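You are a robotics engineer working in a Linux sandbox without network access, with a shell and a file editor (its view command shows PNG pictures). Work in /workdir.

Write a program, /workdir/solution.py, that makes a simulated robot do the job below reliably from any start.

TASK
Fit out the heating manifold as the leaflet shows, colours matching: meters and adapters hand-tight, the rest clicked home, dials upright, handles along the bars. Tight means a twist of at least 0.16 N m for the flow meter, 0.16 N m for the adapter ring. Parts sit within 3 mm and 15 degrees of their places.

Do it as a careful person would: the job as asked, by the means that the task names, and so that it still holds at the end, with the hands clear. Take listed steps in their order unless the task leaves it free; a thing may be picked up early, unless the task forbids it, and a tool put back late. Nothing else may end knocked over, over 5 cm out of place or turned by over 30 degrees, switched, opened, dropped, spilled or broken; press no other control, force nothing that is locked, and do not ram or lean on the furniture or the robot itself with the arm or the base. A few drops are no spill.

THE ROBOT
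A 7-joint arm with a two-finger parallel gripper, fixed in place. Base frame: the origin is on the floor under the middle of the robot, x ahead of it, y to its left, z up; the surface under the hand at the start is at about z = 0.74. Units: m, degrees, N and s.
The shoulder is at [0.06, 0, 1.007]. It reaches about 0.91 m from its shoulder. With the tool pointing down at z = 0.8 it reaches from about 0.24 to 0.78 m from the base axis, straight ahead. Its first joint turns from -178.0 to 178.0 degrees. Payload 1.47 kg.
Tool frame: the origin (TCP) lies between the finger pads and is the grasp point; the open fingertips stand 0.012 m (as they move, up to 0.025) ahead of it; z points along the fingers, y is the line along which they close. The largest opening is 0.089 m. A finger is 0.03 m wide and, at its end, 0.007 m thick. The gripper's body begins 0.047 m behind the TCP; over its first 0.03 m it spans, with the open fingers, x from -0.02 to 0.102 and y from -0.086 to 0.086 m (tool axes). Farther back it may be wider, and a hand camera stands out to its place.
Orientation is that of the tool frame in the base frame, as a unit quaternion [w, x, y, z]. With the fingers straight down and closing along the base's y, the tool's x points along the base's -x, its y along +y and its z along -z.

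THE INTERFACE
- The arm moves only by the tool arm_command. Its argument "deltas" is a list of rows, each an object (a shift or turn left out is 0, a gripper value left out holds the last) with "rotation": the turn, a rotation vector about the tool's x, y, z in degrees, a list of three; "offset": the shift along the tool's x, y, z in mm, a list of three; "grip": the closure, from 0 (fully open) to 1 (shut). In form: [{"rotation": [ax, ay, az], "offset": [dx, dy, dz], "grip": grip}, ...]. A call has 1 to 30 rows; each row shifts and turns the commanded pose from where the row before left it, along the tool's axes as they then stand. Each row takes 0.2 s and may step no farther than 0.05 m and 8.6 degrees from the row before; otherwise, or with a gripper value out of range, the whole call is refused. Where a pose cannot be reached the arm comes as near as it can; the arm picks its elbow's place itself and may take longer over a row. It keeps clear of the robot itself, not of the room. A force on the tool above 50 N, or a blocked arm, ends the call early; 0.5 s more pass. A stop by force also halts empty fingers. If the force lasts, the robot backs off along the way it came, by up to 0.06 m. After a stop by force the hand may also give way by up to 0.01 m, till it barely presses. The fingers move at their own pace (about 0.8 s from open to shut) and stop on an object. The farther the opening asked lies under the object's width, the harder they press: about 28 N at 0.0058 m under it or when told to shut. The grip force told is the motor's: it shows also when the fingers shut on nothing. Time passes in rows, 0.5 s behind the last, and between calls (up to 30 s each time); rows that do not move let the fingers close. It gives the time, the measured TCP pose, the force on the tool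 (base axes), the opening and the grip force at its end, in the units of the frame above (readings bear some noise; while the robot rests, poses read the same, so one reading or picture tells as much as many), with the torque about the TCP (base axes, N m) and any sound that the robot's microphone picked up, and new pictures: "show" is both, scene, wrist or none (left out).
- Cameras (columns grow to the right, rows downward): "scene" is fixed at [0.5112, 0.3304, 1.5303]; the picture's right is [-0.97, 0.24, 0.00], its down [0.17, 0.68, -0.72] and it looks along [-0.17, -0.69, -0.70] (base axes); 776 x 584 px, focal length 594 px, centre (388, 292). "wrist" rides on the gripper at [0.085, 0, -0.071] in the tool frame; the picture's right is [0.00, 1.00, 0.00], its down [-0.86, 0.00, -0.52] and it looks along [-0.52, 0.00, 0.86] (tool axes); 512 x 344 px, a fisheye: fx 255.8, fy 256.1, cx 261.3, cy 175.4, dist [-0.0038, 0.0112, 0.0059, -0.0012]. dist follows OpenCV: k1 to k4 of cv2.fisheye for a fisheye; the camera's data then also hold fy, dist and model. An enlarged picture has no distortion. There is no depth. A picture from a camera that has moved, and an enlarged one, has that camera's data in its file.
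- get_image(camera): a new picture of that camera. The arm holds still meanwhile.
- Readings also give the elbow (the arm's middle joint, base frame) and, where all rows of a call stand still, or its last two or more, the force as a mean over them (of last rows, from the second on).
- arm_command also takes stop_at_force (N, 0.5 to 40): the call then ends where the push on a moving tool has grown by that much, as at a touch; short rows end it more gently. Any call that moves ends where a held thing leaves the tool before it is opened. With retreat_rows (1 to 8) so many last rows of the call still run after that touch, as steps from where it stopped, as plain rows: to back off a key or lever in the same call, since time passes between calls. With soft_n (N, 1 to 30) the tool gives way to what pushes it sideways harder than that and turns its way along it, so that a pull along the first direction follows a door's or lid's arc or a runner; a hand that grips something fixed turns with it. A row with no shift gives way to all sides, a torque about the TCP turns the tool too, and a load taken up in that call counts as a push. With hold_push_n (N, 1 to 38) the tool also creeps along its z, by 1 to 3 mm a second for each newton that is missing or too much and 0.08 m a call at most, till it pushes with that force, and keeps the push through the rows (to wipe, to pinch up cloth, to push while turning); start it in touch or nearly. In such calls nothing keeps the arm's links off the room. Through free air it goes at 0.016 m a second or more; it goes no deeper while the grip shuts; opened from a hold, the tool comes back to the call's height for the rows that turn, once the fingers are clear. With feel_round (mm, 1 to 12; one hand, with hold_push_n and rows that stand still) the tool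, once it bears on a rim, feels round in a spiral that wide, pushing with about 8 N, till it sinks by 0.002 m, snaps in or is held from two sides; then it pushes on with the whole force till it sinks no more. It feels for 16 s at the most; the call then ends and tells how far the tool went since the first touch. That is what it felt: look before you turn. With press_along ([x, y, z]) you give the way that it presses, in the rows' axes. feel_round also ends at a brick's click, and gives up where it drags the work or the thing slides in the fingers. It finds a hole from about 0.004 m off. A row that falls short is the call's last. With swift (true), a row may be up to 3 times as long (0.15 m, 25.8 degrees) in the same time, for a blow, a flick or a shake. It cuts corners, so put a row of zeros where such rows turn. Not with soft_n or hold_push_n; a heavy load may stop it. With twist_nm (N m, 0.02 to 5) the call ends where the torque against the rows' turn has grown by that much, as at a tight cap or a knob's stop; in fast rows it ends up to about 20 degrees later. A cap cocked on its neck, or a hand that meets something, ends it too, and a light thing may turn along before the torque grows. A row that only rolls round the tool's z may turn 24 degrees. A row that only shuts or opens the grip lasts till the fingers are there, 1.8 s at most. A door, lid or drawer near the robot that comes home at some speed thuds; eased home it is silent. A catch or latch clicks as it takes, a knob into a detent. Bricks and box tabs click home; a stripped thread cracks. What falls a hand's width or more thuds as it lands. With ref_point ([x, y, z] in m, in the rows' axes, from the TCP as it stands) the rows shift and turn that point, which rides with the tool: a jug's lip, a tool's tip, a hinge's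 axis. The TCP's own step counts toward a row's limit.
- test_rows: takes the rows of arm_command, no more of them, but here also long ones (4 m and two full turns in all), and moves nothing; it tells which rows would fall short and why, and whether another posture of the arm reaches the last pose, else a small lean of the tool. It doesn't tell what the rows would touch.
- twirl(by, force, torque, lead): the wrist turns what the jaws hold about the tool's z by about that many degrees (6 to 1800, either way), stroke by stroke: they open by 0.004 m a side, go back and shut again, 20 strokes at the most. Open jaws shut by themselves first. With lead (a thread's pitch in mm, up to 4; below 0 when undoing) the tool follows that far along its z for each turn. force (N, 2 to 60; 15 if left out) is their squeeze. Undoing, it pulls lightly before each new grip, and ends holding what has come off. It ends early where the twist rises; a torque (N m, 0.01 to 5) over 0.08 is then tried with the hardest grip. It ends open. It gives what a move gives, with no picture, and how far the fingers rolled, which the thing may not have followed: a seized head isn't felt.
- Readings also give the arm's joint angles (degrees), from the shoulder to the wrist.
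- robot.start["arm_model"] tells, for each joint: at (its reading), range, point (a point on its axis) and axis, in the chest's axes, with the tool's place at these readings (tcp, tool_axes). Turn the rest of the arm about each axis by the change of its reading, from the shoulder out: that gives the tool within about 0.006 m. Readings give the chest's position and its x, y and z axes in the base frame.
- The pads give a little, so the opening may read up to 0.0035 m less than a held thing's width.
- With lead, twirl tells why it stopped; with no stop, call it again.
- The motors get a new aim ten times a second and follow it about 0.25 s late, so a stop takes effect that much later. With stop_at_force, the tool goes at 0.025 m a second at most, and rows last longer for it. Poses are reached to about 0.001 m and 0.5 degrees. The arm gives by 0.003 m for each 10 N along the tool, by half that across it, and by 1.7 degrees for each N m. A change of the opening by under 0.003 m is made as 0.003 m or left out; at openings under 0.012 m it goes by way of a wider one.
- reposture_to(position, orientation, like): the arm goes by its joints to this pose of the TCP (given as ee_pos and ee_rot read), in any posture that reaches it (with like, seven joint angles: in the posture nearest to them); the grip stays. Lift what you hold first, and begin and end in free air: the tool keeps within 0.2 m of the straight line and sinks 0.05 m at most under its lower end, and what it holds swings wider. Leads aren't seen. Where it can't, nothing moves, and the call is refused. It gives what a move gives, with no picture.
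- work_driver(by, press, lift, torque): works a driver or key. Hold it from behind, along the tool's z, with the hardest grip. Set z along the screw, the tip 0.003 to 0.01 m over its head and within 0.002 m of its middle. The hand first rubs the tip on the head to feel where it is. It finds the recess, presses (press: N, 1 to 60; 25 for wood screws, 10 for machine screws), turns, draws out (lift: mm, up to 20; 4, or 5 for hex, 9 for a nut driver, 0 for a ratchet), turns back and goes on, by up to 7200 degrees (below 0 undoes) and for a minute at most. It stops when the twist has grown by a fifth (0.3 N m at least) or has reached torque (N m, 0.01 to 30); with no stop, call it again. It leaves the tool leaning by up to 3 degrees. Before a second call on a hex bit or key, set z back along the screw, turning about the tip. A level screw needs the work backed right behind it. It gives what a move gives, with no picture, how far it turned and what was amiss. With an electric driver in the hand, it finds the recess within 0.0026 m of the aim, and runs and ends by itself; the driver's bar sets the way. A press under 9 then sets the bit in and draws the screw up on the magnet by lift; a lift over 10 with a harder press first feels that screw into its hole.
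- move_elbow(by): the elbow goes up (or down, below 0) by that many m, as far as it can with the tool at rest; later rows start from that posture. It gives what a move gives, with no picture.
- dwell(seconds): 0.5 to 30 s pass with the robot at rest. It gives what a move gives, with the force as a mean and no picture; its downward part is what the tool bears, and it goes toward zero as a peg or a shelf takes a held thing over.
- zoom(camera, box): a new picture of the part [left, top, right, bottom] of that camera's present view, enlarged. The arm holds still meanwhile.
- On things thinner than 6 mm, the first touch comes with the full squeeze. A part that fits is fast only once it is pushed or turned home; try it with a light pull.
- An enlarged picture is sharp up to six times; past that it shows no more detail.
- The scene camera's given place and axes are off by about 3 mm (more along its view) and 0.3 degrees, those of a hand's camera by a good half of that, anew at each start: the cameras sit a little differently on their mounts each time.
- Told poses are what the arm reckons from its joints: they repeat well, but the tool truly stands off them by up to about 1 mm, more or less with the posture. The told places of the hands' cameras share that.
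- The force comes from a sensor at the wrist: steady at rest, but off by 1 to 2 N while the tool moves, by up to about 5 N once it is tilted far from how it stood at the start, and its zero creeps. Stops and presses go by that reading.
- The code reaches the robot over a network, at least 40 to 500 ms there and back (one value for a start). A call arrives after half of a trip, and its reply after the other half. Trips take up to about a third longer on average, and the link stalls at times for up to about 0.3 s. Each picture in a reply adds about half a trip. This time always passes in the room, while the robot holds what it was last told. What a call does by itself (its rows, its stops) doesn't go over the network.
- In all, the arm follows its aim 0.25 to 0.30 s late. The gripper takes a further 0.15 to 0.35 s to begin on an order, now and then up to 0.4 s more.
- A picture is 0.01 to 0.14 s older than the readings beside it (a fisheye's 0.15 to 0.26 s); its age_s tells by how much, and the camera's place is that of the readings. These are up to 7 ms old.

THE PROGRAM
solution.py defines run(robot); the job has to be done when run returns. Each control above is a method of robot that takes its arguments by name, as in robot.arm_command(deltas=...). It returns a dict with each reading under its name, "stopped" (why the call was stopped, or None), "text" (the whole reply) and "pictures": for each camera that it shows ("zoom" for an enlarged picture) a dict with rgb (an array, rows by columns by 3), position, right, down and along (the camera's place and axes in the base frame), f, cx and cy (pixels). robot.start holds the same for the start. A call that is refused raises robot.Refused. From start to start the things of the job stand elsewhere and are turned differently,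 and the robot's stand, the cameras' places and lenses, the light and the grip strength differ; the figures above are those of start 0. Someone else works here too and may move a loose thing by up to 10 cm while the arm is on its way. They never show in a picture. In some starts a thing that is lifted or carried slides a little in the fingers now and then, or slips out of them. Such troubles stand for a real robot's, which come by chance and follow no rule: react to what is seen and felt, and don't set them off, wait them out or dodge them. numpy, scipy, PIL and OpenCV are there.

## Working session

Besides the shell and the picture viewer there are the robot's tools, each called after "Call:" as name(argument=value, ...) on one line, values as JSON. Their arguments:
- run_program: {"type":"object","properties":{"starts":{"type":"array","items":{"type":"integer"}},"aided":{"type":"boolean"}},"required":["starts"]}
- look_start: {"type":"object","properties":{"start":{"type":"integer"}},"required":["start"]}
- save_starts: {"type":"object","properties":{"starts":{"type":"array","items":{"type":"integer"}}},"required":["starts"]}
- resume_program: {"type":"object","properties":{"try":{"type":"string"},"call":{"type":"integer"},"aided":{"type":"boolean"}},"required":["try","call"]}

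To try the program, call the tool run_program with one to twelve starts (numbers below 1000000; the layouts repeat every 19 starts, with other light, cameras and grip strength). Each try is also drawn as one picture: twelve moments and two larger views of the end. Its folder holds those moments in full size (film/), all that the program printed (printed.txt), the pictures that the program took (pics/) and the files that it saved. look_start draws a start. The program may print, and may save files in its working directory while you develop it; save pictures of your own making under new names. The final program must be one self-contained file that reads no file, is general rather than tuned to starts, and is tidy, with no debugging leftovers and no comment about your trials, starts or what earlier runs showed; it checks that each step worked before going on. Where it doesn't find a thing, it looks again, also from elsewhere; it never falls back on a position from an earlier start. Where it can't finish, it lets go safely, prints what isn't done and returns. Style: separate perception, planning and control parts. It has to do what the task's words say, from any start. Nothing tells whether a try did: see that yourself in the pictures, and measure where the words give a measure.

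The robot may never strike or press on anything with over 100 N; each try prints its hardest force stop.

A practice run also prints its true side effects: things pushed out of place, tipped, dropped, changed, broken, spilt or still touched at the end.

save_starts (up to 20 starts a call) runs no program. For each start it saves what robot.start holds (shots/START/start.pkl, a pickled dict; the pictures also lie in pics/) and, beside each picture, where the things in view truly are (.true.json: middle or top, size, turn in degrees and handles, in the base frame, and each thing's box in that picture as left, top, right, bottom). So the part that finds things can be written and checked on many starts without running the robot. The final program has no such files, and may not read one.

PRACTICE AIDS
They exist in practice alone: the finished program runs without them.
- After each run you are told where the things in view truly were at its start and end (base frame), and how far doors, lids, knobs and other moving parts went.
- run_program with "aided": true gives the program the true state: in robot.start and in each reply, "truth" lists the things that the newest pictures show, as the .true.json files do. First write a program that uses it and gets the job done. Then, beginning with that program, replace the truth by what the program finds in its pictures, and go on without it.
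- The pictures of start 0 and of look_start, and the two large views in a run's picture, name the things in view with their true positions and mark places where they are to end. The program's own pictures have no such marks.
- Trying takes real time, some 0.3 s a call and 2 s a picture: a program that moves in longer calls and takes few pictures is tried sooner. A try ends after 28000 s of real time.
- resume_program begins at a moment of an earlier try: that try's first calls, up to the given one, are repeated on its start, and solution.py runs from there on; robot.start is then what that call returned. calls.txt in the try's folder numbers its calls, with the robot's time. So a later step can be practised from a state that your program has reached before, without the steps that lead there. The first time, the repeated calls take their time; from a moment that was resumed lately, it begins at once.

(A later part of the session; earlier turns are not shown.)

```bash
cd /workdir; cat src/a_geometry.py src/b_models.py
```

```text
"""Fits out a heating manifold as its leaflet shows.

The file runs from geometry and the models of the things, through perception,
planning and control, to the job itself. Lengths are in millimetres, angles in
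degrees, and a pose is a 4 x 4 matrix in the robot's base frame.
"""
import contextlib
import itertools
from dataclasses import dataclass, replace
from functools import cached_property, lru_cache, partial

import cv2
import numpy as np
from numpy.linalg import inv, norm
from scipy.optimize import least_squares
from scipy.spatial import ConvexHull
from scipy.spatial.transform import Rotation


class Setback(Exception):
    """A step did not work; it may be tried again."""


class Missing(Setback):
    """A part is nowhere to be seen."""


# =============================================================================
# Geometry
# =============================================================================

UP = np.array([0.0, 0.0, 1.0])


def unit(vector):
    return vector / (norm(vector, axis=-1, keepdims=True) + 1e-12)


def ramp(value, low, high):
    """Goes from 0 at `low` to 1 at `high`."""
    return np.clip((value - low) / (high - low), 0, 1)


def wrap(angle):
    return (angle + 180) % 360 - 180


def bearing(vector):
    return np.degrees(np.arctan2(vector[..., 1], vector[..., 0]))


def motion(steps):
    """Poses from rows of a shift (x, y, z) and a rotation vector."""
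    steps = np.asarray(steps, float)
    poses = np.zeros(steps.shape[:-1] + (4, 4))
    turns = Rotation.from_rotvec(steps.reshape(-1, 6)[:, 3:], degrees=True)
    poses[..., :3, :3] = turns.as_matrix().reshape(steps.shape[:-1] + (3, 3))
    poses[..., :3, 3] = steps[..., :3]
    poses[..., 3, 3] = 1
    return poses


def steps_of(poses):
    """The inverse of `motion`."""
    turns = Rotation.from_matrix(poses[..., :3, :3].reshape(-1, 3, 3)).as_rotvec(degrees=True)
    return np.concatenate([poses[..., :3, 3], turns.reshape(poses.shape[:-2] + (3,))], -1)


def shift(x=0.0, y=0.0, z=0.0):
    return motion(np.stack(np.broadcast_arrays(x, y, z, 0, 0, 0), -1))


def turn(x=0.0, y=0.0, z=0.0):
    return motion(np.stack(np.broadcast_arrays(0, 0, 0, x, y, z), -1))


def moved_to(pose, origin):
    """The same orientation at another place."""
    pose = pose + np.zeros(np.shape(origin)[:-1] + (4, 4))
    pose[..., :3, 3] = origin
    return pose


def mapped(pose, points):
    """Points given in the frame `pose`, in that frame's parent."""
    points = np.asarray(points, float)
    if points.ndim == 1:
        return pose[..., :3, :3] @ points + pose[..., :3, 3]
    return points @ pose[..., :3, :3].swapaxes(-1, -2) + pose[..., None, :3, 3]


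def nudged(pose, steps, pivot):
    """The pose after small motions that are given in the frame `pivot`."""
    return pivot @ motion(steps) @ (inv(pivot) @ pose)


def lean_of(pose):
    """The angle between a pose's z axis and the vertical."""
    return np.degrees(np.arccos(np.clip(pose[..., 2, 2], -1, 1)))


def grid(*axes):
    return np.stack(np.meshgrid(*axes, indexing="ij"), -1).reshape(-1, len(axes))


def batches(rows, size):
    return np.array_split(rows, len(rows) // size + 1)


def extremes(points):
    """Those of the points that can be the lowest."""
    return points[ConvexHull(points).vertices]


@dataclass
class Block:
    """A box, or with `round` set a cylinder along its z axis."""
    pose: np.ndarray
    half: np.ndarray
    round: bool = False
    colour: str = ""

    @classmethod
    def spanning(cls, xs, ys, zs, **more):
        ends = np.array([xs, ys, zs], float)
        return cls(shift(*ends.mean(1)), np.abs(ends[:, 1] - ends[:, 0]) / 2, **more)

    @classmethod
    def post(cls, x, y, radius, zs):
        return cls.spanning((x - radius, x + radius), (y - radius, y + radius), zs, round=True)

    @property
    def top(self):
        return self.pose[2, 3] + self.half[2]

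    def at(self, pose):
        return Block(pose @ self.pose, self.half, self.round, self.colour)

    def grown(self, margin):
        return Block(self.pose, self.half + margin, self.round, self.colour)

    def distance(self, points):
        """Signed distance from the surface."""
        x, y, z = np.abs(np.moveaxis((points - self.pose[:3, 3]) @ self.pose[:3, :3], -1, 0))
        if self.round:
            beyond = np.stack([np.hypot(x, y) - self.half[0], z - self.half[2]])
        else:
            beyond = np.stack([x - self.half[0], y - self.half[1], z - self.half[2]])
        return np.sqrt((np.maximum(beyond, 0) ** 2).sum(0)) + np.minimum(beyond.max(0), 0)

    def hides(self, points, eye):
        """Whether the box lies between the eye and each point."""
        back = inv(self.pose)
        start = mapped(back, eye)
        way = mapped(back, points) - start + 1e-9
        near, far = (-self.half - start) / way, (self.half - start) / way
        enters, leaves = np.minimum(near, far).max(-1), np.maximum(near, far).min(-1)
        return (enters < leaves) & (leaves > 0) & (enters < 1 - 0.3 / norm(way, axis=-1))

    def surface(self, spacing):
        """Points on the surface, edges and corners included."""
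        points = grid(*[np.linspace(-h, h, int(np.ceil(2 * h / spacing)) + 1) for h in self.half])
        points = points[(np.abs(points) > self.half - 1e-6).any(1)]
        if self.round:
            across = points[:, :2]
            across *= (np.abs(across).max(1) / (norm(across, axis=1) + 1e-9))[:, None]
        return mapped(self.pose, points)


class Lathe:
    """A body of revolution about a vertical axis.

    The outline runs through (radius, height, colour of the next stretch), outward
    along the bottom, up the outside and inward along the top.
    """
    CELL = 0.2

    def __init__(self, outline, x=0.0, y=0.0):
        self.corners = np.array([corner[:2] for corner in outline], float)
        self.colours = [corner[2] if len(corner) > 2 else "" for corner in outline]
        self.origin = np.array([x, y, 0.0])

    @cached_property
    def section(self):
        size = (self.corners.max(0) / self.CELL).astype(int) + 3
        filled = np.zeros(size[::-1], np.uint8)
        return cv2.fillPoly(filled, [np.round(self.corners / self.CELL).astype(np.int32)], 1) > 0

    def stretches(self):
        return zip(self.corners, np.roll(self.corners, -1, 0), self.colours)

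    def ring(self, radius, height, spacing):
        """Points round the axis and the outward directions there."""
        angles = np.linspace(0, 2 * np.pi, max(4, int(2 * np.pi * radius / spacing)), endpoint=False) + height
        outward = np.stack([np.cos(angles), np.sin(angles), 0 * angles], -1)
        return self.origin + radius * outward + height * UP, outward

    def hides(self, points, eye):
        along = np.array([0.9, 1.5, 2.5, 4, 6, 8, 11, 14, 18, 22, 27, 33, 40])[:, None, None]
        probes = points + along * unit(eye - points) - self.origin
        column = np.round(np.hypot(probes[..., 0], probes[..., 1]) / self.CELL + 1).astype(int)
        row = np.round(probes[..., 2] / self.CELL).astype(int)
        rows, columns = self.section.shape
        return (self.section[np.clip(row, 0, rows - 1), np.minimum(column, columns - 1)] & (row >= 0)).any(0)


class Shape:
    """What a camera sees of a thing: coloured surfaces and edges."""
    SPACING = 2.0

    def __init__(self, lathes, blocks=()):
        self.lathes, self.blocks = list(lathes), list(blocks)

    def hides(self, points, eye):
        return np.any([piece.hides(points, eye) for piece in self.lathes + self.blocks], axis=0)

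    @cached_property
    def skin(self):
        """Points of the coloured surfaces in a fixed random order, with normals, areas and colours."""
        patches = []
        for lathe in self.lathes:
            for start, end, colour in lathe.stretches():
                length = norm(end - start)
                rings = int(np.ceil(length / self.SPACING)) if colour else 0
                for share in (np.arange(rings) + 0.5) / max(rings, 1):
                    radius, height = start + share * (end - start)
                    points, outward = lathe.ring(radius, height, self.SPACING)
                    normals = ((end - start)[1] * outward - (end - start)[0] * UP) / length
                    patches.append((points, normals, 2 * np.pi * radius * length / rings, colour))
        for block in self.blocks:
            counts = np.ceil(2 * block.half / self.SPACING).astype(int)
            for axis, side in itertools.product(range(3), (-1, 1)) if block.colour else ():
                axes = [(np.arange(n) + 0.5) / n * 2 - 1 for n in counts]
                axes[axis] = [side]
                points = mapped(block.pose, grid(*axes) * block.half)
                normals = np.tile(side * block.pose[:3, axis], (len(points), 1))
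                patches.append((points, normals, 4 * block.half.prod() / block.half[axis], block.colour))
        columns = [np.concatenate(column) for column in zip(*[
            (points, normals, np.full(len(points), area / len(points)), np.full(len(points), COLOURS.index(colour)))
            for points, normals, area, colour in patches])]
        order = np.random.default_rng(0).permutation(len(columns[0]))
        return [column[order] for column in columns]

    def skin_from(self, eye):
        """That part of the skin which shows from `eye`."""
        shown = ~self.hides(self.skin[0], eye)
        return [column[shown] for column in self.skin]

    @cached_property
    def creases(self):
        """Points on the sharp edges and the edges' directions there."""
        lines = []
        for lathe in self.lathes:
            for radius, height in lathe.corners[lathe.corners[:, 0] > 0]:
                points, outward = lathe.ring(radius, height, self.SPACING)
                lines.append((points, np.cross(UP, outward)))
        for block in (block for block in self.blocks if block.colour):
            for axis in range(3):
                axes = [[-h, h] for h in block.half]
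                axes[axis] = np.arange(1 - block.half[axis], block.half[axis] - 0.5, self.SPACING)
                points = mapped(block.pose, grid(*axes))
                lines.append((points, np.tile(block.pose[:3, axis], (len(points), 1))))
        return lines

    def edges(self, eye):
        """The creases and outlines that show from `eye`, as points and directions."""
        lines = list(self.creases)
        for lathe in self.lathes:
            toward = (eye - lathe.origin) * [1, 1, 0]
            for (radius, low), (upper, high), _ in lathe.stretches():
                if radius == upper and high - low > 2.5 and norm(toward) > 1.5 * radius:
                    swing = np.degrees(np.arccos(radius / norm(toward)))
                    heights = np.arange(low + 1, high - 0.5, self.SPACING / 2)[:, None] * UP
                    for side in (-swing, swing):
                        foot = lathe.origin + mapped(turn(z=side), radius * unit(toward))
                        lines.append((foot + heights, np.tile(UP, (len(heights), 1))))
        points, directions = (np.concatenate(column) for column in zip(*lines))
        shown = ~self.hides(points, eye)
        return points[shown], directions[shown]


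# =============================================================================
# Models of the things
# =============================================================================

TABLE = 740.0
COLOURS = ["red", "orange", "brass", "green", "blue", "purple", "white", "dark", "grey"]

# The manifold's frame lies on the table between the middle ports, with x along the
# bars toward the vent and y from the return bar to the flow bar.
PORTS = (-62.0, 0.0, 62.0)
VENT_PORT, WELLS, STEMS = 124.0, -112.0, -165.0
FLOW, RETURN = 45.0, -45.0
BAR_TOP = {FLOW: 84.0, RETURN: 52.0}
BENCH = Block.spanning((-660, 560), (-325, 330), (-300, 300))
BACK_OF_BENCH = Block.spanning((-800, 800), (315, 600), (0, 100))
WOODWORK = [Block.spanning((-199.5, 165.5), (-82.5, 82.5), (0, 10.5)),
            Block.spanning((203.4, 237.4), (-84, 128), (0, 18)),
            Block.spanning((-273.5, -239.3), (8, 116), (0, 20))]


def manifold_shape():
    port = [(8.3, 84), (12, 84, "brass"), (12, 95.3, "brass"), (9.8, 95.3, "brass"), (8.3, 93.8)]
    valve = [(0, 52), (13.9, 52, "brass"), (13.9, 62, "brass"), (12.6, 63.3, "brass"), (0, 63.3)]
    lathes = [Lathe(port, x, FLOW) for x in PORTS + (VENT_PORT,)] + [Lathe(valve, x, RETURN) for x in PORTS]
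    blocks = []
    for y, top in BAR_TOP.items():
        well = [(4.35, top), (8.45, top), (8.45, top + 17.4), (5.4, top + 17.4), (4.35, top + 16.4)]
        lathes.append(Lathe(well, WELLS, y))
        blocks += [Block.spanning((-139, 142.5), (y - 17, y + 17), (top - 32, top - 0.5)),
                   Block.spanning((STEMS - 4, STEMS + 4), (y - 4, y + 4), (top + 5, top + 15.8), colour="brass"),
                   Block.spanning((STEMS - 2.8, STEMS + 2.8), (y - 2.8, y + 2.8), (top + 16.9, top + 17), colour="brass")]
    return Shape(lathes, blocks)


def pipework():
    """The bars with all that belongs to them, as blocks to keep clear of."""
    blocks = []
    for y, top in BAR_TOP.items():
        blocks += [Block.spanning((-139, 142.5), (y - 17, y + 17), (top - 34, top)),
                   Block.spanning((-204, -139), (y - 15, y + 15), (top - 34, top - 2)),
                   Block.post(WELLS, y, 8.5, (top, top + 17.5)), Block.post(STEMS, y, 7.5, (top - 2, top + 17))]
        blocks += [Block.spanning((x - 10, x + 10), (y - 32, y), (top - 27, top - 7)) for x in PORTS]
        blocks += [Block.spanning((x - 11, x + 11), (y - 22, y + 22), (0, top - 12)) for x in (-85, 100)]
    blocks += [Block.post(x, FLOW, 12, (84, 95.5)) for x in PORTS + (VENT_PORT,)]
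    return blocks + [Block.post(x, RETURN, 14, (52, 68)) for x in PORTS]


MANIFOLD = manifold_shape()
PIPEWORK = pipework()

# The leaflet's frame lies in the middle of its lower edge, with y up the sheet.
LEAFLET_LEAN = 60.0
SHEET = Block.spanning((-212, 212), (0, 303), (-0.1, 0), colour="white")
PLAN_PANEL = Block.spanning((24, 177), (10.5, 80), (0, 0.1), colour="brass")
PLAN_VALVES = [(82.0, 25.5), (108.0, 25.5), (134.0, 25.5)]


@dataclass
class Hold:
    """A way to pinch a part: at this height on its axis, across it or along the named axis."""
    height: float
    width: float
    closing: str = "across"
    dip: float = 9.0    # how far the fingertips should reach past that point
    cost: float = 0.0
    side: float = 0.0   # how far the point lies off the axis, along x

    @property
    def point(self):
        return np.array([self.side, 0, self.height])

    @property
    def tcp_height(self):
        """How high the TCP is over the part's bottom when it is held so from above."""
        return self.height - self.dip + finger_reach(self.width)


@dataclass(eq=False)
class Kind:
    """A sort of part. Its frame lies in the middle of its bottom, with z up its axis."""
    name: str
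    shape: Shape
    colour: str       # the colour that gives it away ...
    anchor: float     # ... and the height on its axis round which that colour lies
    hull: list        # blocks that hold it
    rests: tuple      # the leans at which it can lie
    holds: list       # the first one is that for fitting it
    count: int = 1
    usual: int = 1         # how many of its rests are likely
    straddle: float = 0.0  # the opening at which the fingertips bear on it ...
    shoulder: float = 0.0  # ... and at what height
    facings: tuple = ()    # the turns about its axis at which it may be fitted, if not any
    wobble: float = 4.0    # the lean from which it still drops upright

    @cached_property
    def outline(self):
        return np.concatenate([block.surface(4) for block in self.hull])

    @cached_property
    def extremes(self):
        return extremes(self.outline)

    @cached_property
    def height(self):
        return self.outline[:, 2].max()

    def resting(self, lean):
        """Its pose when it rests at that lean toward x, with its anchor over the origin."""
        pose = turn(y=lean) @ turn(z=90) @ shift(z=-self.anchor)
        return shift(z=-mapped(pose, self.outline)[:, 2].min()) @ pose


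def stack(*tiers):
    return [Block.post(0, 0, radius, (low, high)) for radius, low, high in tiers]


def actuator(colour):
    outline = [(0, 10.9, colour), (17.4, 10.9), (17.4, 0, "white"), (21, 0), (21, 10.9, colour), (21, 41.6, colour),
               (18.5, 46.7, colour), (8, 46.7), (8, 49.4, "white"), (0, 49.4)]
    return Kind(f"{colour} actuator", Shape([Lathe(outline)]), colour, 30, stack((21, 0, 47), (8, 47, 50)), (0, 90, 180),
                [Hold(30, 42, dip=14), Hold(25, 50, "z", cost=2)], straddle=21, shoulder=47)


def thermometer(colour):
    outline = [(0, 0), (4, 0), (4, 19.2, colour), (19, 19.2, colour), (19, 30.6, colour), (17.9, 32, colour),
               (16.2, 32, "white"), (0, 32)]
    return Kind(f"{colour} thermometer", Shape([Lathe(outline)]), colour, 25, stack((4, 0, 19), (19, 19, 32)), (0, 49, 90, 180),
                [Hold(26, 38, dip=7), Hold(22.5, 38, dip=7, cost=2), Hold(9, 9, cost=4)], straddle=27, shoulder=32, facings=(0,))


def handle(colour):
    bar = Block.spanning((-25.2, 25.2), (-4.7, 4.7), (13.7, 27.2), colour=colour)
    hub = Lathe([(6, 1.4, colour), (7.4, 0, colour), (10.3, 0, colour), (10.3, 14, colour), (6, 14)])
    return Kind(f"{colour} handle", Shape([hub], [bar]), colour, 18, stack((10, 0, 14)) + [bar.grown(0.6)], (0, 108, 180),
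                [Hold(22, 10, "y", dip=6), Hold(21, 52, "x", dip=7), Hold(14, 28, "z", cost=3), Hold(4, 20, "x", cost=4),
                 Hold(20.5, 17, "z", cost=3, side=21), Hold(20.5, 17, "z", cost=3, side=-21)],
                usual=2, shoulder=28, facings=(0, 180), wobble=12)


METER = Kind("flow meter", Shape([Lathe(
    [(0, 0, "brass"), (6.4, 0, "brass"), (7.9, 1.4, "brass"), (7.9, 11.2, "brass"), (12.6, 11.2, "brass"), (12.6, 23, "brass"),
     (9, 23, "white"), (9, 57.8, "red"), (9, 60.8, "white"), (9, 62.2, "white"), (6.5, 64.9, "white"), (0, 64.9)])]),
    "brass", 15, stack((7.9, 0, 11), (13, 11, 23), (9, 23, 63), (6.5, 63, 65)), (0, 96),
    [Hold(17, 26, dip=5), Hold(44, 18, cost=0.7), Hold(32.5, 65, "z", cost=1.5)], count=3, usual=2)
VENT = Kind("air vent", Shape([Lathe(
    [(0, 0, "brass"), (6.6, 0, "brass"), (8, 1.5, "brass"), (8, 10.6, "brass"), (13.5, 10.6, "brass"), (16, 13.7, "brass"),
     (16, 46.2, "brass"), (13, 49.2, "brass"), (5, 49.2, "dark"), (5, 57.3, "dark"), (0, 57.3)])]),
    "brass", 29, stack((7.8, 0, 10), (16, 10, 50), (4.8, 50, 58)), (0, 90),
    [Hold(32, 32, dip=12), Hold(29, 58, "z", cost=1.5)], usual=2, straddle=14, shoulder=50)
COLLAR = Kind("locking collar", Shape([Lathe(
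    [(14.2, 0, "red"), (16.4, 0, "red"), (16.4, 15.8, "red"), (9.3, 15.8, "red"), (9.3, 12.9, "red"), (14.2, 12.9, "red")])]),
    "red", 10, stack((16, 0, 16)), (0, 90, 180), [Hold(10, 32, dip=7), Hold(5, 32, dip=7, cost=2), Hold(8, 16, "z", cost=2)],
    count=3, usual=3, straddle=21.5, shoulder=16, wobble=15)
ADAPTER = Kind("adapter ring", Shape([Lathe(
    [(14.3, 0.4, "grey"), (20.9, 0.4, "grey"), (20.9, 9.9, "dark"), (17, 9.9, "grey"), (17, 18.8, "grey"), (14.3, 18.8, "dark")])]),
    "dark", 10, stack((21, 0, 10), (17, 10, 19)), (0, 180, 90, 114), [Hold(7, 42, dip=5.2), Hold(9.5, 19, "z", cost=2)],
    count=3, usual=2, wobble=15)
ACTUATORS = {colour: actuator(colour) for colour in ("green", "orange", "purple")}
THERMOMETERS = {FLOW: thermometer("red"), RETURN: thermometer("blue")}
HANDLES = {FLOW: handle("red"), RETURN: handle("blue")}
KINDS = [METER, COLLAR, ADAPTER, *ACTUATORS.values(), VENT, *THERMOMETERS.values(), *HANDLES.values()]


@dataclass(eq=False)
class Part:
    kind: Kind
    pose: np.ndarray
    match: float = 1.0
    age: int = 0   # the number of looks since it was seen

    @property
    def middle(self):
        return mapped(self.pose, UP * self.kind.height / 2)

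    @property
    def upright(self):
        return lean_of(self.pose) < 20

    def pivot(self):
        """A level frame in its middle, with x the way it leans."""
        return moved_to(turn(z=bearing(self.pose[:3, 2])), self.middle)

    def obstacles(self):
        """Blocks that hold it and reach down to the table."""
        blocks = []
        on_end = abs(self.pose[2, 2]) > 0.97
        for block in self.kind.hull:
            level = turn(z=bearing(self.pose[:3, 0 if on_end else 2]))
            points = mapped(inv(level) @ self.pose, block.surface(6))
            low, high = points.min(0), points.max(0)
            blocks.append(Block.spanning(*zip([low[0], low[1], TABLE], high), round=block.round and on_end).at(level))
        return blocks


@dataclass(eq=False)
class Seat:
    """A place on the manifold and the kind of part that belongs there."""
    kind: Kind
    x: float
    y: float
    home: float     # the height of the part's bottom when it is home,
    rest: float     # ... when it rests there unfastened
    mouth: float    # ... and when it first meets the seat
    on: "Seat" = None
    screwed: bool = False
    filled: bool = False  # a part stands on it,
    done: bool = False    # ... and is fast

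    def __str__(self):
        return f"{self.kind.name} on the {'flow' if self.y == FLOW else 'return'} bar at {self.x:.0f} mm"

    def pose(self, manifold, height=None):
        return manifold @ shift(self.x, self.y, self.home if height is None else height)


def seats_in_order(actuator_colours):
    """The leaflet's steps."""
    meters = [Seat(METER, x, FLOW, 85.3, 90.7, 95.3, screwed=True) for x in PORTS]
    collars = [Seat(COLLAR, seat.x, FLOW, 96, 97, 150, on=seat) for seat in meters]
    adapters = [Seat(ADAPTER, x, RETURN, 52.3, 56.5, 63.3, screwed=True) for x in PORTS]
    actuators = [Seat(ACTUATORS[colour], seat.x, RETURN, 62, 63, 71.5, on=seat) for colour, seat in zip(actuator_colours, adapters)]
    vent = Seat(VENT, VENT_PORT, FLOW, 85.3, 87, 95.3)
    thermometers = [Seat(THERMOMETERS[y], WELLS, y, top + 2, top + 8, top + 17.4) for y, top in BAR_TOP.items()]
    handles = [Seat(HANDLES[y], STEMS, y, top + 6, top + 7, top + 17) for y, top in BAR_TOP.items()]
    return meters + collars + adapters + actuators + [vent] + thermometers + handles


THREAD_LEAD, THREAD_TURN = 1.5, 1080.0
WIDEST = 89.0
LENS = shift(84.8, 0, -70.6) @ turn(y=-31.1) @ turn(z=90)


def finger_reach(opening):
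    """How far the fingertips stand ahead of the TCP."""
    return np.sqrt(54.9 ** 2 - (opening / 2 - 9) ** 2) - 29.9


def finger_blocks(opening):
    """The fingers and their linkage in the tool's frame."""
    def link(start, end, width, thickness):
        way = np.subtract(end, start)
        pose = shift(0, *np.add(start, end) / 2) @ turn(x=bearing(way))
        return Block(pose, np.array([width, norm(way) + thickness, thickness]) / 2)

    half, tip = opening / 2, finger_reach(opening)
    joint, pivot = np.array([half + 26, tip - 61]), np.array([35, -91])
    corner = pivot + mapped(turn(z=-19), np.append(joint - pivot, 0))[:2] * 0.96
    finger = [Block.spanning((-15, 15), (half, half + 7), (tip - 40, tip)),
              link((half + 10, tip - 10.5), joint + [1.5, 0], 15, 7), link((half + 11, tip - 46), (20, -76), 31, 13),
              link((half + 11, tip - 46), joint, 20, 13), link(joint, corner, 13, 12), link(corner, pivot, 13, 12)]
    return finger + [block.at(turn(z=180)) for block in finger]


HAND_BODY = [Block.spanning((-21, 21), (-52, 52), (-90, -47)), Block.spanning((-38, 38), (-52, 52), (-170, -90)),
             Block.spanning((-58, -30), (-18, 18), (-130, -86)), Block.post(0, 0, 44, (-290, -160))]
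HAND_CAMERA = [Block.spanning((-14, 14), (-14, 14), (-26, 1)).at(LENS),
               Block.spanning((-6, 6), (0, 75), (-20, -6)).at(LENS)]
```

```bash
cd /workdir; cat src/d_planning.py
```

```text
# =============================================================================
# Planning
# =============================================================================

def hand_pose(heading, tilt):
    """The tool pointing down with its x at that heading, its fingers then swung toward it."""
    return turn(z=heading) @ turn(x=180) @ turn(y=tilt)


def heading_of(tool):
    return bearing(tool[..., :3, 1]) + 90


def alike(pose, poses, within):
    """Which poses lie within that many millimetres and degrees of the one."""
    steps = steps_of(inv(pose) @ poses)
    return (norm(steps[..., :3], axis=-1) < within) & (norm(steps[..., 3:], axis=-1) < within)


@lru_cache(maxsize=None)
def hand_points(*openings):
    """Points on the hand, in the tool's frame, with the fingers at each of these openings."""
    fingers = [block.surface(4 if block.half[2] == 20 else 8) for opening in openings for block in finger_blocks(opening)]
    return np.concatenate(fingers + [block.grown(1).surface(12) for block in HAND_BODY] + [block.grown(4).surface(9) for block in HAND_CAMERA])


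@lru_cache(maxsize=None)
def hand_extremes(opening):
    return extremes(hand_points(opening))


class Kinematics:
    """The arm's joints, and the postures in which it is to work."""
    LOWEST = np.array([-170, -70, -45, 29, -115, -60, -166])
    HIGHEST = np.array([170, 110, 45, 148, 115, 140, 166])
    EASE = np.array([1, 1, 0.08, 1, 1, 1, 1])

    def __init__(self, start):
        model, chest = start["arm_model"], np.eye(4)
        chest[:3, :3] = np.transpose(start["chest axes"])
        chest[:3, 3] = 1000 * np.array(start["chest position"])
        self.rest = np.array(model["at"])
        self.points = mapped(chest, 1000 * np.array(model["point"]))
        self.axes = unit(np.array(model["axis"]) @ chest[:3, :3].T)
        self.tool = chest @ motion(np.append(1000 * np.array(model["tcp"]), Rotation.from_matrix(
            np.transpose(model["tool_axes"])).as_rotvec(degrees=True)))
        self.shoulder = self.points[0]

    def forward(self, joints):
        """For rows of joint angles: the tool's poses, and the joints' places and axes."""
        frame = np.tile(np.eye(4), (len(joints), 1, 1))
        points, axes = [], []
        for point, axis, angles in zip(self.points, self.axes, (joints - self.rest).T):
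            points.append(mapped(frame, point))
            axes.append(frame[:, :3, :3] @ axis)
            joint = motion(np.outer(angles, np.append(np.zeros(3), axis)))
            joint[:, :3, 3] = point - joint[:, :3, :3] @ point
            frame = frame @ joint
        return frame @ self.tool, np.stack(points, 1), np.stack(axes, 1)

    def solve(self, tools):
        """Joint angles for the tool's poses, and whether they reach them."""
        azimuth = bearing(tools[:, :3, 3] - self.shoulder)
        joints = np.tile([0.0, 15, 0, 75, 0, 60, 0], (len(tools), 1))
        joints[:, 0], joints[:, 6] = azimuth, wrap(azimuth - heading_of(tools))
        for _ in range(24):
            joints = np.clip(joints, self.LOWEST, self.HIGHEST)
            reached, points, axes = self.forward(joints)
            askew = np.degrees(np.cross(reached[:, :3, :3], tools[:, :3, :3], axis=1).sum(2) / 2)
            misses = np.concatenate([tools[:, :3, 3] - reached[:, :3, 3], 5 * askew], 1)
            if np.abs(misses).max() < 0.05:
                break
            effects = np.concatenate([np.radians(np.cross(axes, reached[:, None, :3, 3] - points)), 5 * axes], 2)
            eased = effects * self.EASE[:, None]
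            step = (eased @ np.linalg.solve(effects.swapaxes(1, 2) @ eased + 0.02 * np.eye(6), misses[..., None]))[..., 0]
            joints += step / np.maximum(1, np.abs(step).max(1, keepdims=True) / 20)
        return np.clip(joints, self.LOWEST, self.HIGHEST), norm(misses, axis=1) < 1

    def underside(self, joints):
        """Points under the wrist and the forearm."""
        _, points, axes = self.forward(joints)
        centres = points[:, 5, None] - axes[:, 4, None] * np.arange(0, 300, 50)[:, None]
        ball = 58 * unit(grid(np.linspace(-1, 1, 5), np.linspace(-1, 1, 5), [-0.5]))
        return (centres[:, :, None] + ball).reshape(len(joints), -1, 3)


class Relief:
    """A map, to the millimetre, of how high things stand on the table."""
    SIZE, CORNER = (1100, 1600), (800, 500)

    def __init__(self, manifold, blocks):
        self.to_map = shift(*self.CORNER) @ inv(manifold)
        self.heights = np.zeros(self.SIZE, np.uint16)
        self.widened = {}
        for block in sorted(blocks, key=lambda block: block.top):
            corners = mapped(turn(z=np.arange(0, 360, 15)), [1, 0, 0]) if block.round else grid([-1, 1], [-1, 1], [0])[[0, 1, 3, 2]]
            outline = mapped(self.to_map @ block.pose, corners * block.half)[:, :2]
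            cv2.fillConvexPoly(self.heights, np.round(16 * outline).astype(np.int32), int(np.ceil(block.top - TABLE)), shift=4)

    def read(self, image, points):
        cells = np.round(mapped(self.to_map, points.reshape(-1, 3))).astype(int)
        return image[np.clip(cells[:, 1], 0, self.SIZE[0] - 1), np.clip(cells[:, 0], 0, self.SIZE[1] - 1)].reshape(points.shape[:-1])

    def lift(self, points, margin):
        """How far each set of points would have to rise to keep that margin from all things."""
        if margin not in self.widened:
            wide = cv2.dilate(self.heights, cv2.getStructuringElement(cv2.MORPH_ELLIPSE, (2 * margin + 1,) * 2))
            self.widened[margin] = np.where(wide > 0, wide + margin, 0).astype(np.uint16)
        return (TABLE + self.read(self.widened[margin], points) - points[..., 2]).max(-1)

    def free_radius(self, points):
        return self.read(cv2.distanceTransform((self.heights == 0).astype(np.uint8), cv2.DIST_L2, 3), points)


@dataclass
class Grasp:
    """The tool's pose at a part, and how the part then lies between the fingers."""
    tool: np.ndarray
    carried: Part
    hold: Hold
    opening: float
    cost: float
    lean: float = None  # the lean at which the part is to be set down, unless it goes to its seat

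    @property
    def square(self):
        """Whether the part lies along the tool, and deep enough between the fingers to be fitted."""
        depth = finger_reach(self.hold.width) - mapped(self.carried.pose, self.hold.point)[2]
        return lean_of(self.carried.pose) > 176 and 1 < depth < self.hold.dip + 4


class Planner:
    """Chooses grasps, places on the table, viewpoints and routes."""
    HOVER, CARRY = 80.0, 28.0  # how high over the table the empty hand and a carried part are kept
    TILTS = np.arange(-44, 65, 4.0)
    CRAMP = {9: 0.0, 5: 0.7, 3: 2.0, 2: 4.5, 1: 8.0, 0: 16.0}  # what it costs to have only that margin
    EXTRA_MOVE = 4.0

    def __init__(self, kinematics, bench):
        self.kinematics, self.bench = kinematics, bench
        self.joints = np.zeros(7)
        self.shunned, self.favoured = [], None

    @contextlib.contextmanager
    def trying(self, pose):
        """Shuns a pose from now on if what is done with it fails."""
        try:
            yield
        except Setback:
            self.shunned.append(pose)
            raise

    def relief(self, without=(), more=()):
        """The heights of all things on the bench, without some loose parts or seats and with more seats filled."""
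        seats = [seat for seat in self.bench.seats if seat.filled or seat in more]
        parts = [part for part in self.bench.loose if part not in without]
        parts += [Part(seat.kind, seat.pose(self.bench.manifold)) for seat in seats if seat not in without]
        return Relief(self.bench.manifold, self.bench.fixtures() + [block for part in parts for block in part.obstacles()])

    def cramp(self, relief, points):
        """The cost of how near each set of points comes to things."""
        costs = np.full(len(points), np.inf)
        left = np.flatnonzero(relief.lift(points, 0) <= 0)
        for margin, cost in self.CRAMP.items():
            clear = relief.lift(points[left], margin) <= 0
            costs[left[clear]] = cost
            left = left[~clear]
        return costs

    def strain(self, relief, tools, rises=(0, 55, 110)):
        """The cost of the arm's posture at each pose, which it must be able to rise from smoothly."""
        joints, reached = self.kinematics.solve(np.concatenate([shift(z=rise) @ tools for rise in rises]))
        joints = joints.reshape(len(rises), len(tools), -1)
        reached = reached.reshape(len(rises), -1).all(0) & (joints[..., 3].max(0) < Kinematics.HIGHEST[3] - 3)
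        reached &= (np.abs(np.diff(joints, axis=0)) < 35).all((0, 2))
        joints = joints[0]
        reached &= relief.lift(self.kinematics.underside(joints), 9) <= 0
        elbow, forearm, wrist, roll = joints[:, 3], np.abs(joints[:, 4]), joints[:, 5], np.abs(joints[:, 6])
        costs = (0.002 * np.abs(joints - self.joints).max(1) + ramp(elbow, 125, 146) + ramp(elbow, 50, 30) + ramp(roll, 135, 166)
                 + ramp(forearm, 50, 115) + 2 * ramp(wrist, 25, 0) * ramp(forearm, 10, 50))
        for shunned in self.shunned:
            costs += 3 * alike(shunned, tools, 25)
        return np.where(reached, costs, np.inf)

    def assess(self, relief, tools, openings, costs, part=None):
        """Adds the costs of the hand's room and of the arm's posture, as far as a pose may still be the best."""
        points = hand_points(*openings)
        shut, spread = (fingers[fingers[:, 2] > -50][::2] for fingers in map(hand_points, sorted(openings)))
        order = np.argsort(costs)[:np.isfinite(costs).sum()]
        totals = np.full(len(tools), np.inf)
        for batch in batches(order, 100):
            if not len(batch) or costs[batch[0]] > totals.min():
                break
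            sums = costs[batch] + self.cramp(relief, mapped(tools[batch], points))
            for block, (fingers, room) in itertools.product(part.kind.hull if part else (), ((spread, 1.5), (shut, -3.5))):
                sums[block.at(part.pose).distance(mapped(tools[batch], fingers)).min(1) < room] = np.inf
            fine = np.isfinite(sums)
            if fine.any():
                totals[batch[fine]] = sums[fine] + self.strain(relief, tools[batch[fine]])
        return totals

    @staticmethod
    def headings(part, hold):
        """The tool's headings at which the fingers close as the hold asks."""
        axis = part.pose[:3, {"x": 0, "y": 1}.get(hold.closing, 2)]
        if hold.closing == "across":
            return np.arange(0, 360, 10.0) if abs(axis[2]) > 0.97 else bearing(axis) + np.array([0, 180])
        return bearing(axis) + np.array([-90, 90]) if abs(axis[2]) < 0.35 else np.zeros(0)

    @staticmethod
    def stances(kind, carried, width, lean):
        """For parts held so: the tool's best tilt for setting them down at that lean, and its cost."""
        tilts = np.arange(-50, 65.0)
        ups = hand_pose(0, tilts)[:, 2, :3].T
        lowest = np.concatenate([(mapped(batch, kind.extremes) @ ups).min(1) for batch in batches(carried, 100)])
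        room = (hand_extremes(width) @ ups).min(0) - lowest
        miss = np.abs(np.degrees(np.arccos(np.clip(carried[:, :3, 2] @ ups, -1, 1))) - lean) / (kind.wobble if lean == 0 else 12)
        if kind.shape.blocks:
            miss += np.degrees(np.abs(carried[:, :3, 0] @ ups)) / 8
        costs = 2 * miss ** 2 + 30 * np.maximum(miss - 1, 0) + 3 * np.maximum(1.5 - room, 0) + (tilts / 50) ** 4
        return tilts[costs.argmin(1)], costs.min(1)

    def pinches(self, part, hold, tilts, lean=None):
        """The tool's poses for taking a part by that hold off a bare table, and their costs.

        With `lean`, it has to be possible to set the part down so."""
        headings = self.headings(part, hold)
        slides = [0] if len(tilts) == 1 else [-11, -6, 0, 6, 11] if len(headings) > 2 else [-11, -8, -4, 0, 4, 8, 11]
        if not len(headings):
            return np.zeros((0, 4, 4)), np.zeros(0)
        heading, tilt, slide, dip = grid(headings, tilts, slides, np.unique(np.minimum([3.5, 5.5, 7.5, 20], hold.dip))).T
        tools = moved_to(hand_pose(heading, tilt), mapped(part.pose, hold.point)) @ shift(x=slide, z=dip - finger_reach(hold.width))
        costs = hold.cost + 0.012 * slide ** 2 + 7 * (1 / dip - 1 / hold.dip) + (tilt / 50) ** 2
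        fine = mapped(tools, hand_extremes(hold.width))[..., 2].min(-1) > TABLE + 1.5
        tools, costs = tools[fine], costs[fine]
        if lean is not None and abs(lean - lean_of(part.pose)) > 20:
            costs += self.stances(part.kind, inv(tools) @ part.pose, hold.width, lean)[1]
        return tools[costs < 15], costs[costs < 15]

    def best_grasp(self, part, relief, hold, tools, costs):
        """The best of these pinches among the things round the part; its cost is infinite if none will do."""
        eyes = (shift(z=self.HOVER) @ tools @ LENS)[:, None, :3, 3]
        costs = costs + 3 * (relief.lift(part.middle + (eyes - part.middle) * np.linspace(0.1, 1, 40)[:, None], 3) > 0)
        if self.favoured is not None:
            costs -= 1.5 * alike(self.favoured, tools, 9)
        options = []
        for gap, cost in ((8, 0), (5, 0.8), (3, 2.5)):
            opening = min(hold.width + 2 * gap, WIDEST)
            totals = self.assess(relief, tools, (hold.width, opening), costs + cost, part)
            best = totals.argmin()
            options.append(Grasp(tools[best], Part(part.kind, inv(tools[best]) @ part.pose), hold, opening, totals[best]))
            if totals[best] < costs.min() + cost + 1.5:
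                break
        return min(options, key=lambda grasp: grasp.cost)

    def seat_costs(self, seat):
        """For the tool's headings at a seat, in steps of 5 degrees on the manifold: the cost of working there."""
        hold = seat.kind.holds[0]
        tools = seat.pose(self.bench.manifold, seat.home + hold.tcp_height) @ hand_pose(np.arange(0, 360, 5), 0)
        relief = self.relief([seat, seat.on])
        points = hand_points(hold.width, hold.width + 8)
        points = np.where(points[:, 2:] > 15, points - 4 * UP, points)[np.hypot(points[:, 0], points[:, 1]) > 16]
        return self.cramp(relief, mapped(tools, points)) + self.strain(relief, tools)

    def seat_heading(self, seat, costs, carried):
        """For parts held so: the tool's best heading on the manifold for fitting them, and its cost."""
        if not seat.kind.facings:
            return np.full(len(carried), 5.0 * costs.argmin()), np.full(len(carried), costs.min())
        headings = np.array(seat.kind.facings) - bearing((hand_pose(0, 0) @ carried)[:, :3, 0])[:, None]
        options = costs[np.round(headings / 5).astype(int) % 72]
        return headings[np.arange(len(carried)), options.argmin(1)], options.min(1)

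    def sweep(self, seat):
        """The headings on the manifold between which the tool can turn a part on its seat, the greater first."""
        costs = self.seat_costs(seat)
        ahead = bearing(seat.pose(self.bench.manifold)[:3, 3] - self.kinematics.shoulder) - bearing(self.bench.manifold[:3, 0])
        headings = 5 * np.round(ahead / 5) + np.arange(-150, 151, 5)
        runs = [list(run) for free, run in itertools.groupby(headings, lambda heading: costs[int(heading / 5) % 72] < 4) if free]
        if not runs:
            raise Setback("there is no room to turn it")
        run = max(runs, key=len)
        return run[-1], run[0]

    def fitting_heading(self, seat, carried):
        """The tool's heading on the manifold at which to bring a part held so onto its seat."""
        if seat.screwed:
            return self.sweep(seat)[0]
        (heading,), (cost,) = self.seat_heading(seat, self.seat_costs(seat), carried.pose[None])
        if not np.isfinite(cost):
            raise Setback("there is no room for the hand at the seat")
        return heading

    def retaking_heading(self, seat, part):
        """The tool's heading on the manifold at which to take hold of a part that stands on its seat."""
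        if seat.screwed:
            return self.sweep(seat)[0]
        headings = self.headings(part, seat.kind.holds[0]) - bearing(self.bench.manifold[:3, 0])
        return headings[self.seat_costs(seat)[np.round(headings / 5).astype(int) % 72].argmin()]

    def move_for(self, part, seat, relief=None, forward_only=False):
        """The grasp that best brings the part nearer to being fitted, or None.

        It is taken to its seat, or set down more upright, or just shifted to an easier place."""
        kind, now = part.kind, lean_of(part.pose)
        relief = relief or self.relief([part])
        ways = []
        if now < 8:
            tools, costs = self.pinches(part, kind.holds[0], [0])
            at_seat = self.seat_costs(seat)
            if len(tools):
                ways.append((kind.holds[0], None, tools, costs + self.seat_heading(seat, at_seat, inv(tools) @ part.pose)[1] - at_seat.min()))

        def add_ways(lean, further):
            for hold in kind.holds:
                tools, costs = self.pinches(part, hold, self.TILTS, lean)
                if len(tools):
                    ways.append((hold, lean, tools, costs + further + self.EXTRA_MOVE))

        def best_of(ways, best):
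            for hold, lean, tools, costs in sorted(ways, key=lambda way: way[3].min()):
                if costs.min() + 0.5 < (best.cost if best else np.inf):
                    grasp = self.best_grasp(part, relief, hold, tools, costs)
                    if grasp.cost < (best.cost if best else np.inf):
                        best, grasp.lean = grasp, lean
            return best

        for lean in kind.rests:
            if lean < now - 30 or lean == 0 and now >= 8:
                add_ways(lean, 8 * (lean > 0))
        best = best_of(ways, None)
        ideal = min((costs.min() for *_, costs in ways), default=10)
        if not forward_only and (best is None or best.cost > ideal + self.EXTRA_MOVE):
            ways = []
            add_ways(min(kind.rests, key=lambda lean: abs(lean - now)), ideal)
            best = best_of(ways, best)
        return best

    def effort(self, part, without=(), more=()):
        """The cost of a part's next move on the bench as `relief` changes it."""
        grasp = self.move_for(part, self.bench.seat_for(part.kind), self.relief([part, *without], more))
        return grasp.cost if grasp else 100.0

    def next_part(self, seat):
        """The loose part to be fetched for a seat."""
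        def cost(part):
            failures = sum(norm(pose[:2, 3] - part.middle[:2]) < 40 for pose in self.shunned)
            way = norm(part.middle - seat.pose(self.bench.manifold)[:3, 3])
            return way / 300 + (not part.upright) + 2 * failures + 3 * ramp(part.match, 0.42, 0.3)

        return min(self.bench.of_kind(seat.kind), key=cost)

    def hindrance(self, part):
        """A loose part that is worth moving to get at this one, or None."""
        near = [other for other in self.bench.loose if other is not part and norm(other.middle - part.middle) < 170]
        effort = self.effort(part) if near else 0
        if effort < 14 or self.effort(part, near) > effort - 8:
            return None
        costs = [self.effort(part, [other]) + self.effort(other) + norm(other.middle - part.middle) / 20 for other in near]
        return near[np.argmin(costs)]

    def to_be_shut_in(self, seat):
        """A loose part for this seat that will be much harder to grasp when the seats before it are filled, or None."""
        earlier = self.bench.seats[:self.bench.seats.index(seat)]
        for part in self.bench.of_kind(seat.kind):
            if min(norm((part.middle - other.pose(self.bench.manifold)[:3, 3])[:2]) for other in earlier or [seat]) < 190:
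                others = [other for other in self.bench.loose if other is not part]
                later = self.effort(part, others, earlier)
                if later > 12 and later > self.effort(part, others) + 5:
                    return part
        return None

    def way_out(self, tool, grasp):
        """The shift that best brings a part, just grasped, out from under the pipes."""
        pipes = Relief(self.bench.manifold, self.bench.pipework())
        shifts = grid(np.arange(-36, 37, 2), np.arange(-36, 37, 2), [0])[:, None]
        part = mapped(tool @ grasp.carried.pose, grasp.carried.kind.outline[::3])
        covered = (pipes.lift((part + shifts)[:, :, None], 1) > 0).mean(1)
        blocked = pipes.lift(mapped(tool, hand_points(grasp.hold.width)[::3]) + shifts, 0) > 0
        return shifts[np.argmin(covered + blocked + norm(shifts[:, 0], axis=1) / 2000), 0]

    def hover(self, tool, opening):
        """A pose over this one at which the fingers can stand that wide."""
        return shift(z=max(self.HOVER, self.relief().lift(mapped(tool, hand_points(opening)), 15))) @ tool

    def attainable(self, carried, width, lean):
        """That lean if a part held so can be set down at it, or else the one at which it best can."""
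        return min(carried.kind.rests, key=lambda rest: self.stances(carried.kind, carried.pose[None], width, rest)[1][0] + 15 * (rest != lean))

    def hazard(self, points):
        """How readily a part that falls at each point ends over the edge, among the pipes or out of reach."""
        level = mapped(inv(self.bench.manifold), points) * [1, 1, 0]
        reach = norm((points - self.kinematics.shoulder)[:, :2], axis=1)
        return 2.5 * ramp(BENCH.distance(level), -170, -60) + 2 * ramp(WOODWORK[0].distance(level), 40, 0) + 2 * ramp(reach, 640, 760)

    def spots(self, relief, near):
        """Open places on the table well within reach, the best first, with their costs."""
        spots = mapped(self.bench.manifold, grid(np.arange(-520, 480, 15), np.arange(-255, 100, 15), [0]))
        reach, free = norm((spots - self.kinematics.shoulder)[:, :2], axis=1), relief.free_radius(spots)
        costs = 4 * ramp(free, 95, 40) + norm((spots - near)[:, :2], axis=1) / 250 + ramp(np.abs(reach - 470), 60, 160) + self.hazard(spots)
        costs[(free < 42) | (reach < 330) | (reach > 640)] = np.inf
        chosen = []
        while len(chosen) < 12 and np.isfinite(costs.min()):
            chosen.append((spots[costs.argmin()], costs.min()))
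            costs[norm(spots - chosen[-1][0], axis=1) < 55] = np.inf
        return chosen

    def lowered(self, carried, width, lean, heading, spot):
        """The tool's poses at which a held part touches the table over a spot at that lean."""
        tilt = self.stances(carried.kind, carried.pose[None], width, lean)[0][0]
        tools = hand_pose(heading, tilt)
        points = np.concatenate([mapped(carried.pose, carried.kind.extremes), hand_extremes(width)])
        lowest = mapped(hand_pose(0, tilt), points)[:, 2].min()
        return moved_to(tools, (spot - mapped(tools, carried.middle)) * [1, 1, 0] + UP * (TABLE - lowest))

    def placing(self, carried, width, lean, seat, near):
        """The tool's pose for setting a held part down where it can best be taken further."""
        relief = self.relief()
        spots = self.spots(relief, near)
        if not spots:
            raise Setback("there is no room on the table")
        headings = np.arange(0, 360, 15.0)
        tools = np.concatenate([self.lowered(carried, width, lean, headings, spot) for spot, _ in spots])
        costs = self.assess(relief, shift(z=1) @ tools, (width, min(width + 16, WIDEST)), np.repeat([cost for _, cost in spots], len(headings)))
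        best = (np.inf, None)
        for index in np.argsort(costs)[:min(30, np.isfinite(costs).sum())]:
            if costs[index] + (self.EXTRA_MOVE + 3.5) * (lean > 0) + 1.5 > best[0]:
                break
            placed = Part(carried.kind, tools[index] @ carried.pose)
            placed.pose = came_to_rest(placed, lean)
            onward = self.move_for(placed, seat, relief, forward_only=True)
            best = min(best, (costs[index] + (onward.cost if onward else 50), tools[index]), key=lambda option: option[0])
        if best[1] is None:
            raise Setback("no place on the table can be reached")
        return best[1]

    def viewpoint(self, target, height, tilts=(21, 35, 50), offsets=(0, 70, 140, 220)):
        """A pose of the tool from which the hand camera looks down on a point."""
        inward = unit((self.kinematics.shoulder - target) * [1, 1, 0])
        rows = grid(bearing(-inward) + np.arange(-90, 91, 30), tilts, offsets)
        cameras = moved_to(hand_pose(rows[:, 0], rows[:, 1]) @ LENS, target + UP * height + rows[:, 2:] * inward)
        tools = cameras @ inv(LENS)
        seen = mapped(inv(cameras), target)
        relief = self.relief()
        costs = (rows[:, 2] / 60 + np.abs(rows[:, 0] - bearing(-inward)) / 90 + norm(unit(seen)[:, :2] - [0, -0.17], axis=1) * 4
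                 + self.strain(relief, tools, [0]) + np.where(relief.lift(mapped(tools, hand_points(WIDEST)), 15) > 0, np.inf, 0))
        if not np.isfinite(costs.min()):
            raise Setback("the place cannot be looked at")
        return tools[costs.argmin()]

    @staticmethod
    def raised(relief, poses, points, floor, slope):
        """The poses at the least heights that keep their points clear, with no steeper slopes between them."""
        points = mapped(poses, points)
        needed = poses[:, 2, 3] + np.maximum(relief.lift(points, 15), TABLE + floor - points[..., 2].min(1))
        needed[[0, -1]] = np.maximum(needed[[0, -1]], poses[[0, -1], 2, 3])
        way = np.append(0, np.cumsum(norm(np.diff(points[:, ::20, :2], axis=0), axis=2).max(1)))
        heights = (needed - slope * np.maximum(np.abs(way[:, None] - way) - 15, 0)).max(1)
        return shift(z=heights - poses[:, 2, 3]) @ poses

    def risk(self, poses, carried):
        """The harm to be feared from a part's falling somewhere on the way."""
        places = mapped(poses, carried.middle)
        lengths = norm(steps_of(inv(poses[:-1]) @ poses[1:]) * [1, 1, 1, 2, 2, 2], axis=1)
        return lengths @ ((0.5 + self.hazard(places)) * (40 + places[:, 2] - TABLE))[1:]

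    def passable(self, poses):
        joints, reached = self.kinematics.solve(poses[::5])
        return reached.all() and np.abs(np.diff(joints, axis=0)).max() < 40

    def route(self, start, goal, points, carried=None):
        """Poses that lead from straight above the start to straight above the goal and keep the tool's points clear.

        A part is carried low, and the way on which its fall would do the least harm."""
        target, reached = self.kinematics.solve(goal[None])
        if not reached[0]:
            raise Setback("the place is out of reach")
        shares = np.linspace(0, 1, 121)[:, None]
        joints = self.joints + shares * (target - self.joints)
        arc = self.kinematics.forward(joints)[0]
        points = np.concatenate([np.tile(points, (len(arc), 1, 1)), mapped(inv(arc), self.kinematics.underside(joints))], 1)
        arc = arc @ motion((1 - shares) * steps_of(inv(arc[0]) @ start) + shares * steps_of(inv(arc[-1]) @ goal))
        chord = (goal - start)[:3, 3]
        bows = [moved_to(arc, start[:3, 3] + shares * (chord + (1 - shares) * bow * np.cross(UP, chord))) for bow in (0, 0.6, -0.6, 1.2, -1.2)]
        relief = self.relief()
        ways = (self.raised(relief, way, points, *((self.CARRY, 1) if carried else (self.HOVER, 0.3))) for way in [arc] + bows)
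        if carried:
            ways = sorted(ways, key=lambda way: self.risk(way, carried))
        return next(filter(self.passable, ways), self.raised(relief, arc, points, self.HOVER, 0.3))

    def swing_room(self, joints, points):
        """How far the tool has to rise before the arm can go to these joint angles."""
        poses = self.kinematics.forward(np.linspace(self.joints, joints, 15))[0]
        return self.relief().lift(mapped(poses, points), 15).max() + 12


def came_to_rest(part, lean):
    """The pose that a part takes on the table when it is let go near that lean."""
    pose = nudged(part.pose, [0, 0, 0, 0, lean - lean_of(part.pose), 0], part.pivot())
    return shift(z=TABLE - mapped(pose, part.kind.outline)[:, 2].min()) @ pose
```

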